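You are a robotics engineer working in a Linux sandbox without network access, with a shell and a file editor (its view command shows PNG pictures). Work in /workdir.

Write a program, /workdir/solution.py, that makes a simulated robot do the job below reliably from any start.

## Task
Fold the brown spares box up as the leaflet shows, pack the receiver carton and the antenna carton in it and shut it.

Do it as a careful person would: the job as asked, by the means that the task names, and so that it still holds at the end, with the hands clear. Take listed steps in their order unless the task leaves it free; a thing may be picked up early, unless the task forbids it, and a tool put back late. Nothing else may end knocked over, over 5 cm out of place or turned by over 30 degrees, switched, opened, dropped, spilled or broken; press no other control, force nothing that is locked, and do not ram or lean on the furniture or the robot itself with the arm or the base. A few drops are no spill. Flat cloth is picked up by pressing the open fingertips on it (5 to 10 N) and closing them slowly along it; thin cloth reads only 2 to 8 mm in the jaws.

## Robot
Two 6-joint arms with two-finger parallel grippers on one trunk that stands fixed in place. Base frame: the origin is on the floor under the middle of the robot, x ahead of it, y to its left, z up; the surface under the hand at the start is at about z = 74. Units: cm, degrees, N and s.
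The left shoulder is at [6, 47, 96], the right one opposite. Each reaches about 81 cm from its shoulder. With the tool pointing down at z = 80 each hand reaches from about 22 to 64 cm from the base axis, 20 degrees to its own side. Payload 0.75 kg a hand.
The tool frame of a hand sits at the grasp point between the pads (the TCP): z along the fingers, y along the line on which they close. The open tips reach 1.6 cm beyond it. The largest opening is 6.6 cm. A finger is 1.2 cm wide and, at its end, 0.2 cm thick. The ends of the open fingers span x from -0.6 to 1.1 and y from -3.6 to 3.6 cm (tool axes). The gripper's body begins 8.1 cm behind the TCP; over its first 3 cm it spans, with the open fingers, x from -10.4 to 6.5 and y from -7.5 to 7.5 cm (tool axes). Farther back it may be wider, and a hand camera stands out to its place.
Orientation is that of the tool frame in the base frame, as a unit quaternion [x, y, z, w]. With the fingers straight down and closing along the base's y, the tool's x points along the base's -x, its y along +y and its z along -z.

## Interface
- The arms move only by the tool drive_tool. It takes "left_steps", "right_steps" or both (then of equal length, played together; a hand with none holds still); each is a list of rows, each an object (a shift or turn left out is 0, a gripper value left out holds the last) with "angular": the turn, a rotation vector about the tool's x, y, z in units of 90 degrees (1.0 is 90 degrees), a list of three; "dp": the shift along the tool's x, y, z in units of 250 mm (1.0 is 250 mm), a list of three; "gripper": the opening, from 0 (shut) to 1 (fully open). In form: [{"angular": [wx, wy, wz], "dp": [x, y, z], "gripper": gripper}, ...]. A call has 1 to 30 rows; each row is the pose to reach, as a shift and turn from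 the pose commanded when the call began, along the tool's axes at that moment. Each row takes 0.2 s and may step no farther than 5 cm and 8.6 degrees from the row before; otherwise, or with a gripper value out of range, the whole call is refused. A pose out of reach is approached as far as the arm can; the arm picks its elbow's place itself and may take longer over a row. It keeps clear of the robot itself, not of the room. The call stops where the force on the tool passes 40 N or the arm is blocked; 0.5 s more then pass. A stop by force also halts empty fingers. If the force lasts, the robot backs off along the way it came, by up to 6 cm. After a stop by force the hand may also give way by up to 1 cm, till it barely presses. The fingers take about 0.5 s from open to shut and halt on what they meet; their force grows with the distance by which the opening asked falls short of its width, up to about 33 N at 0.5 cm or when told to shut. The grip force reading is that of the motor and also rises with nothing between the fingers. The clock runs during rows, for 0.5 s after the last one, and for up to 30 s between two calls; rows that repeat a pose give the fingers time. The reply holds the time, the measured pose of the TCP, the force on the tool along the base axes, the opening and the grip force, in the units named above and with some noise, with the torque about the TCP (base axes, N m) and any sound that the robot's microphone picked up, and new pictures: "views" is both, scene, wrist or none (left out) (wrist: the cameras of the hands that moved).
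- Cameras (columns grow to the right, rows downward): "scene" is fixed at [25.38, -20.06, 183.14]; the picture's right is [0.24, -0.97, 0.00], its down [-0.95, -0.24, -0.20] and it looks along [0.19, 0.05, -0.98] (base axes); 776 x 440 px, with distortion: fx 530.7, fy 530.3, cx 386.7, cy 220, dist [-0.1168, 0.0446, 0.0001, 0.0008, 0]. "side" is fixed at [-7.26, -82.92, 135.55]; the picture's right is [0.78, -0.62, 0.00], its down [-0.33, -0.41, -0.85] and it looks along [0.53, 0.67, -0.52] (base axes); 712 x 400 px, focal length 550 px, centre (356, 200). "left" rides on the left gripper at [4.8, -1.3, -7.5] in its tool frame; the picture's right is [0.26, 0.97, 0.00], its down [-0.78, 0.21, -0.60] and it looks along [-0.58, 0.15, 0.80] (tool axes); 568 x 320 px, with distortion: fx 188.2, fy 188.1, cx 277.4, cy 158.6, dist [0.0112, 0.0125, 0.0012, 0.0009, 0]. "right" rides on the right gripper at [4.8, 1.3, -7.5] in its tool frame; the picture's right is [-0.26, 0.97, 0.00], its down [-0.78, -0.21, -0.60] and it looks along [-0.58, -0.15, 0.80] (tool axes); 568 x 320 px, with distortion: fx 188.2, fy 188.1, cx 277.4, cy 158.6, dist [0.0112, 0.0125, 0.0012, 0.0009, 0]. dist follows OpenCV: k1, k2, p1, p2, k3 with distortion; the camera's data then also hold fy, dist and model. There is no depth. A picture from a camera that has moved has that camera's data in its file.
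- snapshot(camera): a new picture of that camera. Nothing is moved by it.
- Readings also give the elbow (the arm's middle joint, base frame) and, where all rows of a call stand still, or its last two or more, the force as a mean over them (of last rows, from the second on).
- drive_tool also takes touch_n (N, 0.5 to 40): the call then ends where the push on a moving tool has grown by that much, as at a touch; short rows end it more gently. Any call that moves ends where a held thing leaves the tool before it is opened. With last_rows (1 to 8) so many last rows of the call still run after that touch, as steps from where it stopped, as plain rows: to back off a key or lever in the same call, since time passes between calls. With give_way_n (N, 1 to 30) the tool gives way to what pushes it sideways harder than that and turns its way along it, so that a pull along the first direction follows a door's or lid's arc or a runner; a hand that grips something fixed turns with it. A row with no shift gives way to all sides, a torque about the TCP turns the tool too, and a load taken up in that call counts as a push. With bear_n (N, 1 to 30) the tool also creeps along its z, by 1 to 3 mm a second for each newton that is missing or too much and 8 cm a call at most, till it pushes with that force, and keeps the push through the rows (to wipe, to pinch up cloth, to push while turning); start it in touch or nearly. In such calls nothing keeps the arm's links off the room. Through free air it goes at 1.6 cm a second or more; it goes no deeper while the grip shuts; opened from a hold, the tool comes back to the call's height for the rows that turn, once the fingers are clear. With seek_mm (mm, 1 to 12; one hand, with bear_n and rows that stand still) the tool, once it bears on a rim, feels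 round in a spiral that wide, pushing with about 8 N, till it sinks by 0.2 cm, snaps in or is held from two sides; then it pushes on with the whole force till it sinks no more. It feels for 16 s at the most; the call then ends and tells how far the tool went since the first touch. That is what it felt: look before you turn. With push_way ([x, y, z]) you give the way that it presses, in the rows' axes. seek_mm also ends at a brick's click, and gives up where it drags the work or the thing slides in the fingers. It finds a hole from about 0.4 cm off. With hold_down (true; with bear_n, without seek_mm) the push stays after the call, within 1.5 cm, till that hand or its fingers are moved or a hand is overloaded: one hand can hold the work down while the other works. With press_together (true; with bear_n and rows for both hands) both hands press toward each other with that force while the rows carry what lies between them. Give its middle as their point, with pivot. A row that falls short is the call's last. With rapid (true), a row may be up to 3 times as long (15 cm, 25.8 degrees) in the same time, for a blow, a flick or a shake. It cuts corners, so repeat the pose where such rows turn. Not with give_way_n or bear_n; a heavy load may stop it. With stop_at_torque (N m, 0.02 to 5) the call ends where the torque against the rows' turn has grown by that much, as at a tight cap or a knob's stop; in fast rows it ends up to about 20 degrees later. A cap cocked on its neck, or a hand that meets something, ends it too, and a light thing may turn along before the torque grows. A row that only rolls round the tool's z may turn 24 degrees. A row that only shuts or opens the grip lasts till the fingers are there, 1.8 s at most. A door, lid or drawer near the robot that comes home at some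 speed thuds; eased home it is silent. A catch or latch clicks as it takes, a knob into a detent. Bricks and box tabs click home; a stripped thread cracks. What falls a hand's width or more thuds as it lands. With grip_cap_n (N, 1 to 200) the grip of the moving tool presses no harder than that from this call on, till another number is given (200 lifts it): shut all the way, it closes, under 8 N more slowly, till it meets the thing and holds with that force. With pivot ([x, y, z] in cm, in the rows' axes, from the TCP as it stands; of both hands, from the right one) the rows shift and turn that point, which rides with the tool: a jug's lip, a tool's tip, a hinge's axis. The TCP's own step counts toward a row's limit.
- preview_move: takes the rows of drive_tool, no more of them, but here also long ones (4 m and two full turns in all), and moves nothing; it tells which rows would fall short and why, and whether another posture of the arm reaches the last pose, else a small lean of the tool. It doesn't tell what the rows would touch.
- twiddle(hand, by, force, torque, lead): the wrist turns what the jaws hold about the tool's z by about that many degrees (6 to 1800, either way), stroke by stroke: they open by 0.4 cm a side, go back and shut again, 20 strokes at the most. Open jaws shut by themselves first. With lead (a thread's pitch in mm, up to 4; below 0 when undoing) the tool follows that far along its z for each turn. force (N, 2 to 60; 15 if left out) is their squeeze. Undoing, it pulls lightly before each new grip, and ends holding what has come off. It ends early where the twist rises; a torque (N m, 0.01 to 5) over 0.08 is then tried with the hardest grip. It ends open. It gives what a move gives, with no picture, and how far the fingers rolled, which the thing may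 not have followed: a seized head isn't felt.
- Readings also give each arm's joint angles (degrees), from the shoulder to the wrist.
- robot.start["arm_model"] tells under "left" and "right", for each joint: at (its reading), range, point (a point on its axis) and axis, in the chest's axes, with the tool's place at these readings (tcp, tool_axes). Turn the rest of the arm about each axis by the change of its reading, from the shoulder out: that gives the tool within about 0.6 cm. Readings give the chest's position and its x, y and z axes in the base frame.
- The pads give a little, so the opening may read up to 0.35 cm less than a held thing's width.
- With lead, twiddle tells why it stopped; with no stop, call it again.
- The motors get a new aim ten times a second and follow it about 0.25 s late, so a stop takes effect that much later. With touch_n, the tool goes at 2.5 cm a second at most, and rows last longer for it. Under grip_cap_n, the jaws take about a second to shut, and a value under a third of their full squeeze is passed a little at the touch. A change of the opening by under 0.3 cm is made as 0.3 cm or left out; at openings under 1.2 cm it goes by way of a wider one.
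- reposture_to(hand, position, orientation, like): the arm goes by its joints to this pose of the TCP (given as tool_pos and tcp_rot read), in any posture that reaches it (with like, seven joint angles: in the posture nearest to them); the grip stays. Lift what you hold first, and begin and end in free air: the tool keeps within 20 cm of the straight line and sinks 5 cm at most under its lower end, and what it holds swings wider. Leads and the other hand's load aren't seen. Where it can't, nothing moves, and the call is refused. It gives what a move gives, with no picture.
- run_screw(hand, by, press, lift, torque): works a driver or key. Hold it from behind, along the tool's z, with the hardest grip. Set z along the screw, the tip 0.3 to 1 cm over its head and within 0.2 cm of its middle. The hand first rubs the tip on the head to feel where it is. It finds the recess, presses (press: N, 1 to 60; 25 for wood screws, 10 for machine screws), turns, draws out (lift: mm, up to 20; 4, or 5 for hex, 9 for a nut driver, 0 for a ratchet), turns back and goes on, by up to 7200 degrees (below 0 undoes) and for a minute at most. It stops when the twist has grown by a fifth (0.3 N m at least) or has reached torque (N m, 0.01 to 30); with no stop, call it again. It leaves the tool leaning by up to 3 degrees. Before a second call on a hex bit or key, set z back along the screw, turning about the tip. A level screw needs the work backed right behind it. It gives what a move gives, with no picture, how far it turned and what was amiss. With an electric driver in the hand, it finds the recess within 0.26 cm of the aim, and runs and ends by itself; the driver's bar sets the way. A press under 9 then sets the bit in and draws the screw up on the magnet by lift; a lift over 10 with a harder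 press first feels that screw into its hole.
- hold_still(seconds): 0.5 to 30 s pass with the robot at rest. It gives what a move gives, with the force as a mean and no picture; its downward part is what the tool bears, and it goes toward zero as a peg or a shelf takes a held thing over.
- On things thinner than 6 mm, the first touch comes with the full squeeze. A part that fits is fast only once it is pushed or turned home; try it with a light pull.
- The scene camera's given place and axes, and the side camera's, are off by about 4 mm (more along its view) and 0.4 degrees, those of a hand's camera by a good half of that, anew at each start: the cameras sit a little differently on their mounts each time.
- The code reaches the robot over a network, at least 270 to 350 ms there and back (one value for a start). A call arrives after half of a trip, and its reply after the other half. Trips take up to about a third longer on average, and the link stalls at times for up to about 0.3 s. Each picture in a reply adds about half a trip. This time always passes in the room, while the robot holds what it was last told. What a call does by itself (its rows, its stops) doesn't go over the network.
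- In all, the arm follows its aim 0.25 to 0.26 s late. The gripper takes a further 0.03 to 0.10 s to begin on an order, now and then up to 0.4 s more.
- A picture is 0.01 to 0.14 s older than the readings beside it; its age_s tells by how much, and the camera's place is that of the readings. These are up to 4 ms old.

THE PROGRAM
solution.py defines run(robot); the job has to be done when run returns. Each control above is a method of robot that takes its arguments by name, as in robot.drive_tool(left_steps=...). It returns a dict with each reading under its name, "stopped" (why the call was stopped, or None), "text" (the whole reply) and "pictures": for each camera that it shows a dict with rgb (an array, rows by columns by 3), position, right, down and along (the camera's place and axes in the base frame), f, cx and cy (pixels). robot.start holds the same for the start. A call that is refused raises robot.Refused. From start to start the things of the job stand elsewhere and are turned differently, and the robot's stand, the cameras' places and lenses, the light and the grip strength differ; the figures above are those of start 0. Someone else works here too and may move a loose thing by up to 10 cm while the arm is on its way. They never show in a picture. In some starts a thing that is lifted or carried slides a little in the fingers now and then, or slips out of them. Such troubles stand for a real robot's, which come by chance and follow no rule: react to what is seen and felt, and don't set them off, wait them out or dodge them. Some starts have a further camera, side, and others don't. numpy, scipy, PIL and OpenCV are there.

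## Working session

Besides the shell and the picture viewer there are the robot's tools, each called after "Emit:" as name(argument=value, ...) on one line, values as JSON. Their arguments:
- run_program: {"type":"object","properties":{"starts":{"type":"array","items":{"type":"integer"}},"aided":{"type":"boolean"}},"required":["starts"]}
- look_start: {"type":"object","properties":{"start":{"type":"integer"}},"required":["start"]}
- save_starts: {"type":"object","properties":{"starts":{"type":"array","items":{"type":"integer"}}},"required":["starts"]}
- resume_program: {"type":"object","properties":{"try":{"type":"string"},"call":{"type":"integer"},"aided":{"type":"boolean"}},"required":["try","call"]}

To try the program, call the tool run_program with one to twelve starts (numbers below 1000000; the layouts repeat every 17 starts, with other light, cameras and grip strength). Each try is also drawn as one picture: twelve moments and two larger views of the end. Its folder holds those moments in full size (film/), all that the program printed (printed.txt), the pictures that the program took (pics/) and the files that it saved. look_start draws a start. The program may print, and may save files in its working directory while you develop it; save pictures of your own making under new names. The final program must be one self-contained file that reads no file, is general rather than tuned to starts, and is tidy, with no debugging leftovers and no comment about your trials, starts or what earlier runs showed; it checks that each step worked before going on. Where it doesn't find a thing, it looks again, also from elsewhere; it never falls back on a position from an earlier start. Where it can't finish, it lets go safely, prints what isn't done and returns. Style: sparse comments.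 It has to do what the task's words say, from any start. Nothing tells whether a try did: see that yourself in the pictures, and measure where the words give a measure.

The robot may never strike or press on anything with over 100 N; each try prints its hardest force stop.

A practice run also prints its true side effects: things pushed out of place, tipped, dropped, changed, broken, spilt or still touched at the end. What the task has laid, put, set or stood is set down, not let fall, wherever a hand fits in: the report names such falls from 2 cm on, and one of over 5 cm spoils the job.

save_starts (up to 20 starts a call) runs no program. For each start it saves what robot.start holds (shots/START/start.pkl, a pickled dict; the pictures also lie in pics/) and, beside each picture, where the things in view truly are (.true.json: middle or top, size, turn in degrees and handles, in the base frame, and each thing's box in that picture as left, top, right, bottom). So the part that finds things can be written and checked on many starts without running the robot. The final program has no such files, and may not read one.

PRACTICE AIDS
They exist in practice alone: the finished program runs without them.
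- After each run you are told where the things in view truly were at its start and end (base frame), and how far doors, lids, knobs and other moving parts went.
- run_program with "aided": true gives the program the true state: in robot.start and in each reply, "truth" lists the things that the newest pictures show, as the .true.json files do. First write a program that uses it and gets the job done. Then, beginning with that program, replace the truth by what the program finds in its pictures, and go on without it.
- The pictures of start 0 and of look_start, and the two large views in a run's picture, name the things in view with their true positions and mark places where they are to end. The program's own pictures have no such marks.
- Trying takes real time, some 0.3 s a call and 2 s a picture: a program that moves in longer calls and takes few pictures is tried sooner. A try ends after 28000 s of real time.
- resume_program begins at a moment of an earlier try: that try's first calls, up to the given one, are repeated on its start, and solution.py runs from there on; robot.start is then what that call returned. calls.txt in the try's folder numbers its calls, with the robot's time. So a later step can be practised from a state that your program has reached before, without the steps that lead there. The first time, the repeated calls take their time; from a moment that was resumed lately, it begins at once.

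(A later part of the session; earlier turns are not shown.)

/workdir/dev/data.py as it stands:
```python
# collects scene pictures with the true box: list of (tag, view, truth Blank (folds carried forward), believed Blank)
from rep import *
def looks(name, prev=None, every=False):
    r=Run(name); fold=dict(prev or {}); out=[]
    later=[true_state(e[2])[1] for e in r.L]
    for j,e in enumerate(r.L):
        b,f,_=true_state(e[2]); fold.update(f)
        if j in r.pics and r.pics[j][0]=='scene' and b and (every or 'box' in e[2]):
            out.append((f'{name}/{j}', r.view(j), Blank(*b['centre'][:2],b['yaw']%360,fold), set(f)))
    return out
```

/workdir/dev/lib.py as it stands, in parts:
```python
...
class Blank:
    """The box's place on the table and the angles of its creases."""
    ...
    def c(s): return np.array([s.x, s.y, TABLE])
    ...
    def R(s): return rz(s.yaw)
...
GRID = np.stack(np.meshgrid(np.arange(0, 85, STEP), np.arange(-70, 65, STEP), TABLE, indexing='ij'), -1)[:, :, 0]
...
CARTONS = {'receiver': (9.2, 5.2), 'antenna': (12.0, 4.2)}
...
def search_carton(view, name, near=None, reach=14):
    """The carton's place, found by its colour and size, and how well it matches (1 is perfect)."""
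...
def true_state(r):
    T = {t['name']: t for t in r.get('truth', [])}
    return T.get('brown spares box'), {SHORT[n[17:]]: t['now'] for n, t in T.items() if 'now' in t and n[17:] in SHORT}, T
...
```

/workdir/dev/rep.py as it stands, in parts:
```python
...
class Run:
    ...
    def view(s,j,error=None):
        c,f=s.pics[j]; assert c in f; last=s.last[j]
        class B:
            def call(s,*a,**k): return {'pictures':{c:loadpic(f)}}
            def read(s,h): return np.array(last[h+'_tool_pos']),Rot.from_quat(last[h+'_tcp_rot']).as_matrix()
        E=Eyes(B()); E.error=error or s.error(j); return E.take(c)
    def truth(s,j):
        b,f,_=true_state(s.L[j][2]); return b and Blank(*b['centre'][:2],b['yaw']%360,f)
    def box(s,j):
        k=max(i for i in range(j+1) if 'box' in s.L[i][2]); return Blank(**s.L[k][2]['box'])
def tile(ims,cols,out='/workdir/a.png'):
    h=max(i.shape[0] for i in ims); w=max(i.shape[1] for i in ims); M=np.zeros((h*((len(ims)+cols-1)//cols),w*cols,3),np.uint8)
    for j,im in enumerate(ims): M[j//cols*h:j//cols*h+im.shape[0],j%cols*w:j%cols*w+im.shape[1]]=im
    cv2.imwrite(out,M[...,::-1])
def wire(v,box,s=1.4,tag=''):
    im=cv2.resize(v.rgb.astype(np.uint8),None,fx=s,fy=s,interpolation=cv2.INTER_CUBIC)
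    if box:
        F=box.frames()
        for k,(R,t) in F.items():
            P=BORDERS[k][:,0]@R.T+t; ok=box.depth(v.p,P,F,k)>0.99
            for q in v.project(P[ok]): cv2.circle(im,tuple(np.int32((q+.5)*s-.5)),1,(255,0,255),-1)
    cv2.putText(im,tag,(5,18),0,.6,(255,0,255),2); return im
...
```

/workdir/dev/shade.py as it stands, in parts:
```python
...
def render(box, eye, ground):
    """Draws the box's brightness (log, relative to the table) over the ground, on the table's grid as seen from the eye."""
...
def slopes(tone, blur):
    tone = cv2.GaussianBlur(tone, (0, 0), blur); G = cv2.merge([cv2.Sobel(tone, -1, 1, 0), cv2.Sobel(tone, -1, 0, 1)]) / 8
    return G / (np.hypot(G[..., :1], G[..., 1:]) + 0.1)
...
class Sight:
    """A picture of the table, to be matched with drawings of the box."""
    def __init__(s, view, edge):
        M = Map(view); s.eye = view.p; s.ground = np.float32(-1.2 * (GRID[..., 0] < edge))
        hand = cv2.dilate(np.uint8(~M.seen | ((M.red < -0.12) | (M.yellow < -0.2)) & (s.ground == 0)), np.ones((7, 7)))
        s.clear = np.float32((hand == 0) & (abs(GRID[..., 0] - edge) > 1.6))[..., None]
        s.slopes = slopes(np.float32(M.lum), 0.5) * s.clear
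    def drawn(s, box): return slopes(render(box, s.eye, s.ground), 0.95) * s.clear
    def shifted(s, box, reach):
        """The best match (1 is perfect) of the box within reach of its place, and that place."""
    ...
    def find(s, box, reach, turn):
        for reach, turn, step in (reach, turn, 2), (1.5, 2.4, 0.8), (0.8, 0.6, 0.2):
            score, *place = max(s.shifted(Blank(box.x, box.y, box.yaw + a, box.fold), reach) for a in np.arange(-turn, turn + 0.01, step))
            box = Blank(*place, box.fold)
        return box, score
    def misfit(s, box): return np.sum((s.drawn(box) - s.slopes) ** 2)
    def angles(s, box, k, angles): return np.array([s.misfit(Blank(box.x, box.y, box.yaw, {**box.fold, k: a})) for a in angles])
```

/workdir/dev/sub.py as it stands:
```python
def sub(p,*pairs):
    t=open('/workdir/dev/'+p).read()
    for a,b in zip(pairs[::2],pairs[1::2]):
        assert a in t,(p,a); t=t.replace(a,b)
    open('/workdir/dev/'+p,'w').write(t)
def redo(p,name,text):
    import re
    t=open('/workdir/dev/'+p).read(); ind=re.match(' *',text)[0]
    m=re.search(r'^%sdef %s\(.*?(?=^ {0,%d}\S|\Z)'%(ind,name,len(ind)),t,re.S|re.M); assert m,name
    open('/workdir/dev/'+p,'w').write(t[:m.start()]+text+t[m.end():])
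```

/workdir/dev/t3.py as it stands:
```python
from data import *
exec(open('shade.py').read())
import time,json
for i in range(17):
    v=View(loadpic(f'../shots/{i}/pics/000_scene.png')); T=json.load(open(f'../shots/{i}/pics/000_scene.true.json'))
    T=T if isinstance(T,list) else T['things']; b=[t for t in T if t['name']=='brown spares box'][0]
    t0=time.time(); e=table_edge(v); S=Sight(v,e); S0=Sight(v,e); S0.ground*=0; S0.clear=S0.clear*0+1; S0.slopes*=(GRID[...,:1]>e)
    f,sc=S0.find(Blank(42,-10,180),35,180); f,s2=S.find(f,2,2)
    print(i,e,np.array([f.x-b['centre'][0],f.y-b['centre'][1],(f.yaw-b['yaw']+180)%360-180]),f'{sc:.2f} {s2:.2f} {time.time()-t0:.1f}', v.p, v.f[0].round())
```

View /workdir/a.png

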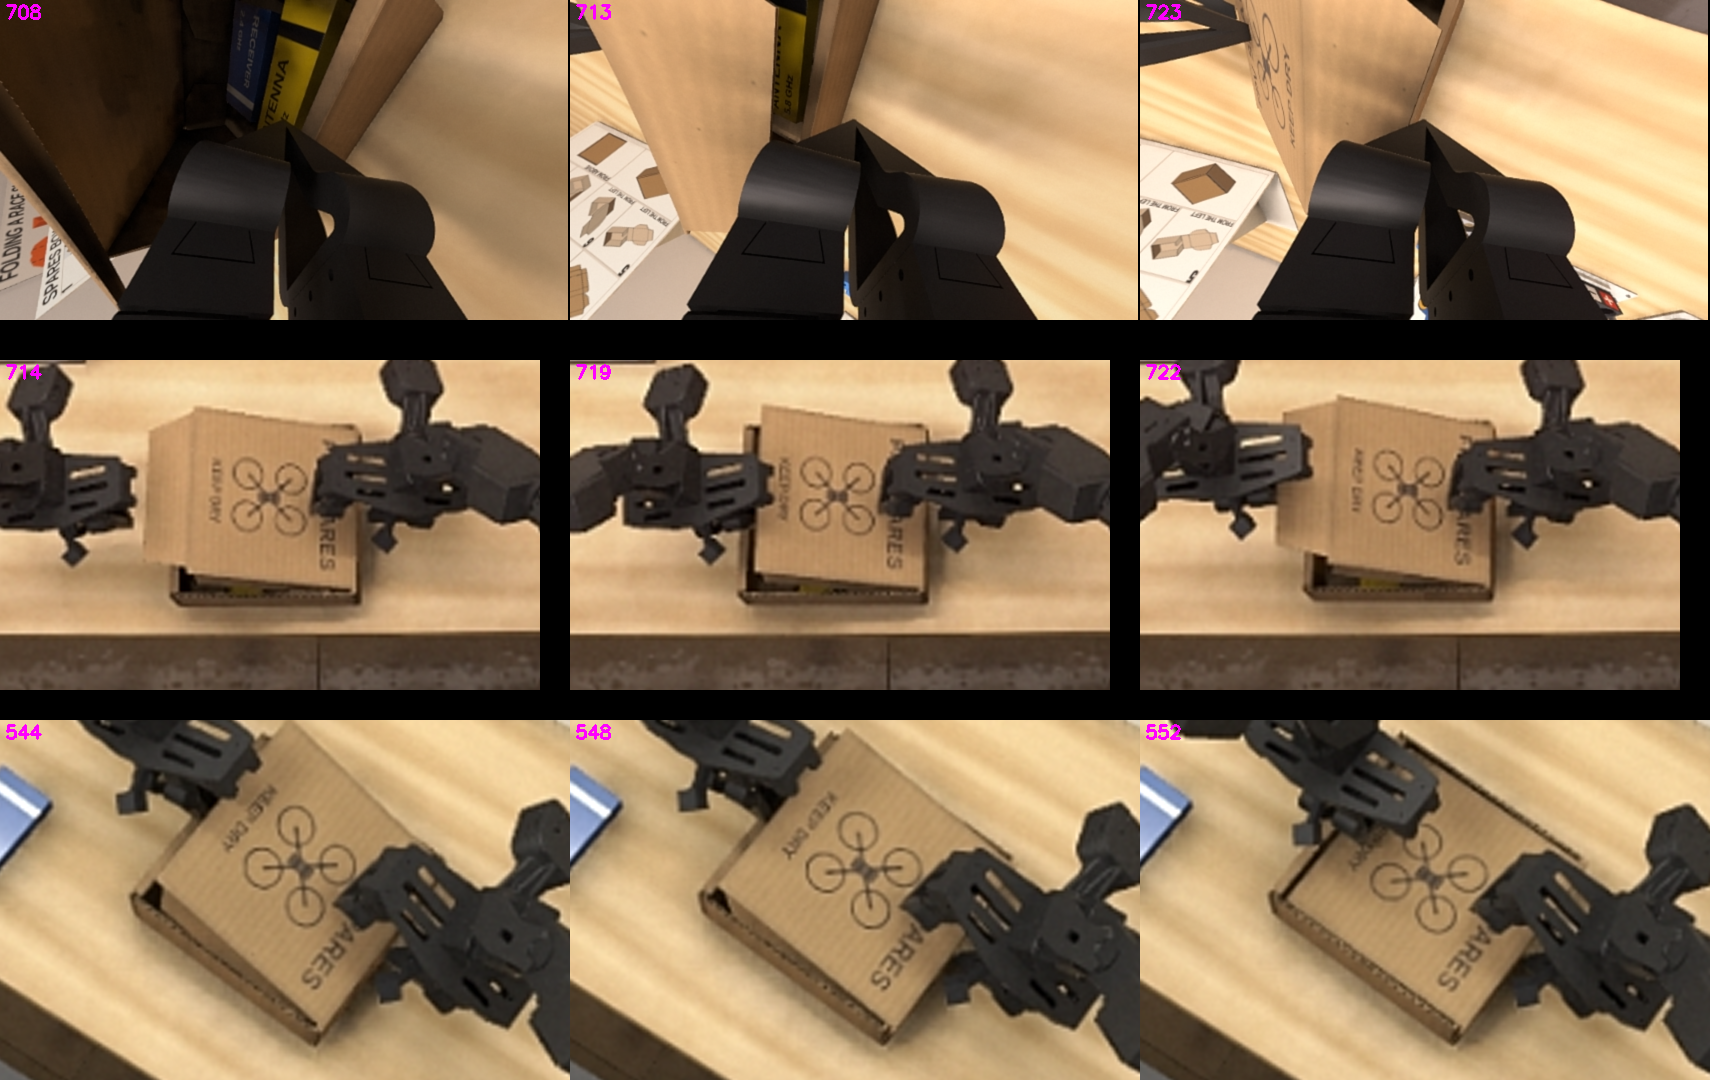

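```bash
cd /workdir/dev; python3 - <<'EOF'
from sub import *
sub('shade.py',"""        s.clear = np.float32((hand == 0) & (abs(GRID[..., 0] - edge) > 1.6))[..., None]
        s.slopes = slopes(np.float32(M.lum), 0.5) * s.clear
    def drawn(s, box): return slopes(render(box, s.eye, s.ground), 0.95) * s.clear
""","""        s.clear = np.float32(hand == 0)[..., None]; s.off_edge = np.float32(abs(GRID[..., :1] - edge) > 1.6)
        s.slopes = slopes(np.float32(M.lum), 0.5) * s.clear * s.off_edge
    def drawn(s, box): return slopes(render(box, s.eye, s.ground), 0.95) * s.off_edge
""","np.sum((s.drawn(box) - s.slopes) ** 2)","np.sum((s.drawn(box) * s.clear - s.slopes) ** 2)")
sub('t3.py',"S0=Sight(v,e); S0.ground*=0; S0.clear=S0.clear*0+1; S0.slopes*=(GRID[...,:1]>e)","S0=S","Blank(42,-10,180)","Blank(50,-10,180)")
EOF
(python3 t3.py | cut -c1-50 > /tmp/t3.out &) ; cat > t4.py <<'EOF'
from data import *
exec(open('shade.py').read())
TRAY={('side',1):89,('side',-1):89,'front':90,'top':88,'inner':92,('ear',1,-1):90,('ear',-1,-1):90,('ear',1,1):90,('ear',-1,1):90,('wing',1):90,('wing',-1):90,'flap':55}
for n,js,e,ref in (('050',(484,488,699,701,705,714,717,719,722,726,732),28.75,(.31,-.24,-.18)),('044',(534,538,542,544,546,548,552,556,561),23.5,(-.16,-.08,.15)),('043',(522,527,548,552,561),23.5,(-.16,-.08,.15))):
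  for tag,v,b,_ in looks(n,{**TRAY,'back':90},True):
    j=int(tag.split('/')[1])
    if j not in js: continue
    S=Sight(v,e); f=Blank(b.x+.8,b.y+.6,b.yaw+1,b.fold)
    for _ in range(2):
        f,sc=S.find(f,2,2)
        if j in (484,488,701,732,522,527,699) or tag=='043/561': C=[dict(back=a,lid=c) for a in range(0,91,10) for c in range(0,61,10)]
        else: C=[dict(lid=a,flap=c) for a in range(50,96,3) for c in (35,55,75,95)]
        m=np.array([S.misfit(Blank(f.x,f.y,f.yaw,{**f.fold,**c})) for c in C]); f.fold.update(C[m.argmin()])
    o=[round(m[[c.get('flap')==k for c in C]].min()-m.min()) for k in (35,55,75,95)] if 'flap' in C[0] else ''
    print(tag,np.array([f.x-b.x,f.y-b.y,f.yaw-b.yaw])-ref,f'{sc:.2f}',C[m.argmin()],{k:round(b.fold.get(k,0)) for k in C[0]},o)
EOF
python3 t4.py; sleep 45; cat /tmp/t3.out
```

```text
050/484 [ 0.02 -0.06  0.18] 0.68 {'back': 90, 'lid': 10} {'back': 88, 'lid': 12} 
050/488 [-0.03 -0.01  0.38] 0.71 {'back': 30, 'lid': 0} {'back': 31, 'lid': 0} 
050/699 [-0.06  0.01 -0.82] 0.43 {'back': 90, 'lid': 30} {'back': 90, 'lid': 29} 
050/701 [-0.09 -0.1   0.38] 0.78 {'back': 30, 'lid': 20} {'back': 90, 'lid': 13} 
050/705 [-0.03 -0.19 -0.42] 0.47 {'lid': 56, 'flap': 95} {'lid': 26, 'flap': 54} [112, 103, 106, 0]
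050/714 [ 0.01 -0.07  0.38] 0.54 {'lid': 65, 'flap': 55} {'lid': 61, 'flap': 53} [56, 0, 92, 26]
050/717 [-0.05 -0.12 -1.02] 0.58 {'lid': 62, 'flap': 95} {'lid': 58, 'flap': 108} [79, 93, 91, 0]
050/719 [-0.08 -0.12 -0.22] 0.57 {'lid': 65, 'flap': 95} {'lid': 61, 'flap': 112} [77, 78, 85, 0]
050/722 [ 0.12 -0.01 -0.42] 0.52 {'lid': 74, 'flap': 55} {'lid': 54, 'flap': 35} [6, 0, 46, 32]
050/726 [ 0.42 -0.97 -1.02] 0.61 {'lid': 74, 'flap': 95} {'lid': 74, 'flap': 126} [63, 53, 22, 0]
050/732 [-0.08  0.01 -0.62] 0.75 {'back': 60, 'lid': 20} {'back': 82, 'lid': 39} 
044/534 [ 0.76 -0.84 -4.15] 0.51 {'lid': 71, 'flap': 95} {'lid': 56, 'flap': 55} [58, 81, 44, 0]
044/538 [-0.04 -0.19  0.25] 0.54 {'lid': 68, 'flap': 55} {'lid': 67, 'flap': 55} [27, 0, 62, 27]
044/542 [-0.11 -0.1   0.65] 0.52 {'lid': 68, 'flap': 55} {'lid': 67, 'flap': 69} [18, 0, 50, 55]
044/544 [-0.02 -0.03  0.65] 0.50 {'lid': 65, 'flap': 95} {'lid': 65, 'flap': 104} [40, 39, 16, 0]
044/546 [-0.11 -0.25  0.25] 0.51 {'lid': 68, 'flap': 75} {'lid': 66, 'flap': 108} [40, 35, 0, 31]
044/548 [-0.06 -0.25 -0.15] 0.61 {'lid': 80, 'flap': 75} {'lid': 79, 'flap': 94} [83, 39, 0, 76]
044/552 [ 0.   -0.2  -0.75] 0.62 {'lid': 95, 'flap': 55} {'lid': 94, 'flap': 86} [8, 0, 9, 9]
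044/556 [-0.01 -0.24 -0.95] 0.67 {'lid': 95, 'flap': 55} {'lid': 94, 'flap': 85} [9, 0, 9, 9]
044/561 [ 0.05 -0.11  0.25] 0.86 {'lid': 92, 'flap': 95} {'lid': 94, 'flap': 85} [67, 1, 2, 0]
043/522 [-0.05 -0.38  0.05] 0.69 {'back': 20, 'lid': 20} {'back': 32, 'lid': 2} 
043/527 [-0.06 -0.35  0.25] 0.71 {'back': 20, 'lid': 30} {'back': 30, 'lid': 16} 
043/548 [-0.1  -0.37  0.85] 0.56 {'lid': 83, 'flap': 55} {'lid': 85, 'flap': 57} [11, 0, 12, 1]
043/552 [-0.06 -0.2   0.85] 0.66 {'lid': 89, 'flap': 35} {'lid': 91, 'flap': -25} [0, 8, 7, 7]
043/561 [-0.25 -0.67  0.05] 0.49 {'back': 90, 'lid': 50} {'back': 86, 'lid': 59} 
```

```bash
cd /workdir/dev; cat /tmp/t3.out; python3 - <<'EOF'
from data import *
r=Run('050')
for j in (688,732):
    v=r.view(j); b=r.truth(j)
    for n in CARTONS:
        c,sc=search_carton(v,n,b,8); print(j,n,b.R.T@(c.c-b.c),c.yaw,sc, search_carton(v,n)[1])
v=r.view(652); b=r.truth(652)
for n in CARTONS: print('empty',n,search_carton(v,n,b,8)[1])
for j in (665,669,682,686):
    v=r.view(j); b=r.box(j)
    for n in CARTONS:
        c,sc=search_carton(v,n,b,8); print(j,v.cam,n,b.R.T@(c.c-b.c),c.yaw,sc)
EOF
```

```text
0 29.0 [-0.07 -0.17  0.2 ] 0.63 0.63 5.0 [ 25.38 -
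1 20.25 [0.61 0.77 0.  ] 0.25 0.25 4.9 [ -2.45  -2
2 22.75 [-0.5   0.57  0.2 ] 0.49 0.49 5.1 [ 13.18 
3 20.0 [0.96 0.12 0.8 ] 0.36 0.35 5.2 [ -3.19   3.
4 23.25 [-0.45 -0.64 -0.6 ] 0.70 0.69 5.1 [ 56.82 
5 29.25 [-0.09  0.3   0.  ] 0.52 0.51 4.9 [ 31.42 
6 18.25 [-0.63  0.15  0.8 ] 0.31 0.31 5.1 [ 20.56 
7 22.5 [-0.42 -0.73 -0.2 ] 0.53 0.53 4.9 [ 22.7   
8 18.75 [-0.37  0.12  0.2 ] 0.71 0.71 4.9 [ 48.99 
9 18.75 [ 0.22 -0.11  0.4 ] 0.33 0.34 4.8 [ 55.64 
10 22.5 [-0.68 -0.18 -0.2 ] 0.59 0.60 4.9 [ 11.88 
11 18.75 [0.07 0.89 0.6 ] 0.69 0.69 5.1 [ 46.66 -2
12 18.75 [-0.2  -0.47  0.8 ] 0.23 0.23 5.1 [ 12.64
13 29.75 [ 1.3  -0.69  0.2 ] 0.73 0.73 5.5 [  1.68
14 19.5 [ 0.39  0.51 -0.2 ] 0.24 0.24 5.2 [ 15.49 
15 20.75 [ 1.09 -1.46  0.6 ] 0.66 0.66 5.1 [-11.69
16 18.25 [-0.18 -0.42  0.6 ] 0.32 0.32 5.3 [ 43.06
688 receiver [0.9  3.75 0.  ] 3 0.70448333 0.70448333
688 antenna [ 0.15 -2.5   0.  ] 0 0.5706729 0.5706729
732 receiver [0.76 4.05 0.  ] 6 0.6772204 0.6772204
732 antenna [-0.04 -2.15  0.  ] 6 0.58161855 0.58161855
empty receiver 2.0637987e-16
empty antenna -0.0
665 left receiver [-0.82  2.73  0.  ] 3 0.56349945
665 left antenna [41.93 76.06  0.  ] 177 -0.0
669 left receiver [-0.07  2.7   0.  ] 0 0.63491774
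669 left antenna [41.93 76.06  0.  ] 177 -0.0
682 left receiver [41.93 76.06  0.  ] 177 -0.0
682 left antenna [-1.06 -3.26  0.  ] 3 0.37733397
686 left receiver [-0.05  3.2   0.  ] 0 0.22400564
686 left antenna [-0.31 -3.29  0.  ] 0 0.32251573
```

```bash
cd /workdir/dev; python3 - <<'EOF'
from data import *
exec(open('shade.py').read())
ims=[]
for n,js,ks,e,off in (('050',(457,470,513,588,647,549,624),('flap','flap',('wing',-1),('wing',1),'flap',('wing',-1),('wing',1)),28.75,(.31,-.24)),):
    r=Run(n); fold={}
    for j,en in enumerate(r.L):
        b,f,_=true_state(en[2]); fold.update(f)
        if j in js:
            k=ks[js.index(j)]; v=r.view(j); S=Sight(v,e); B=Blank(b['centre'][0]+off[0],b['centre'][1]+off[1],b['yaw'],fold)
            f,sc=S.find(B,1,0); A=np.arange(0,101,10); m=S.angles(B,k,A); print(j,k,round(fold[k]),f'{sc:.2f}',(f.c-B.c),(m-m.min()).round())
            ims.append(wire(v,B,1,str(j)))
tile(ims,3)
EOF
```

```text
457 flap 0 0.03 [-0.14 -0.22  0.  ] [  3.   0.   8.  26.  58.  83. 111. 148. 117. 108. 176.]
470 flap 46 0.06 [0.18 0.08 0.  ] [ 53.  51.  61.  67.  21.   0. 145. 210. 205. 419. 405.]
513 ('wing', -1) 0 0.41 [ 0.13 -0.08  0.  ] [  4.   0.   3.  11.  31.  44.  62. 112. 100.  62. 111.]
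549 ('wing', -1) 91 0.16 [-0.41  0.08  0.  ] [ 89.  90.  93.  98. 101. 109. 121. 141. 229.  72.   0.]
588 ('wing', 1) 0 0.10 [-0.4  -0.02  0.  ] [  0.   5.  16.  39.  82.  66.  62.  71.  85. 122. 190.]
624 ('wing', 1) 94 0.11 [ 0.42 -1.28  0.  ] [ 90. 126. 139. 147. 146. 135.  92.  95. 110.  77.   0.]
647 flap 54 0.11 [ 0.12 -0.05  0.  ] [ 39.  53.  56.  57.  48.   0.  96. 156. 173. 120. 128.]
```

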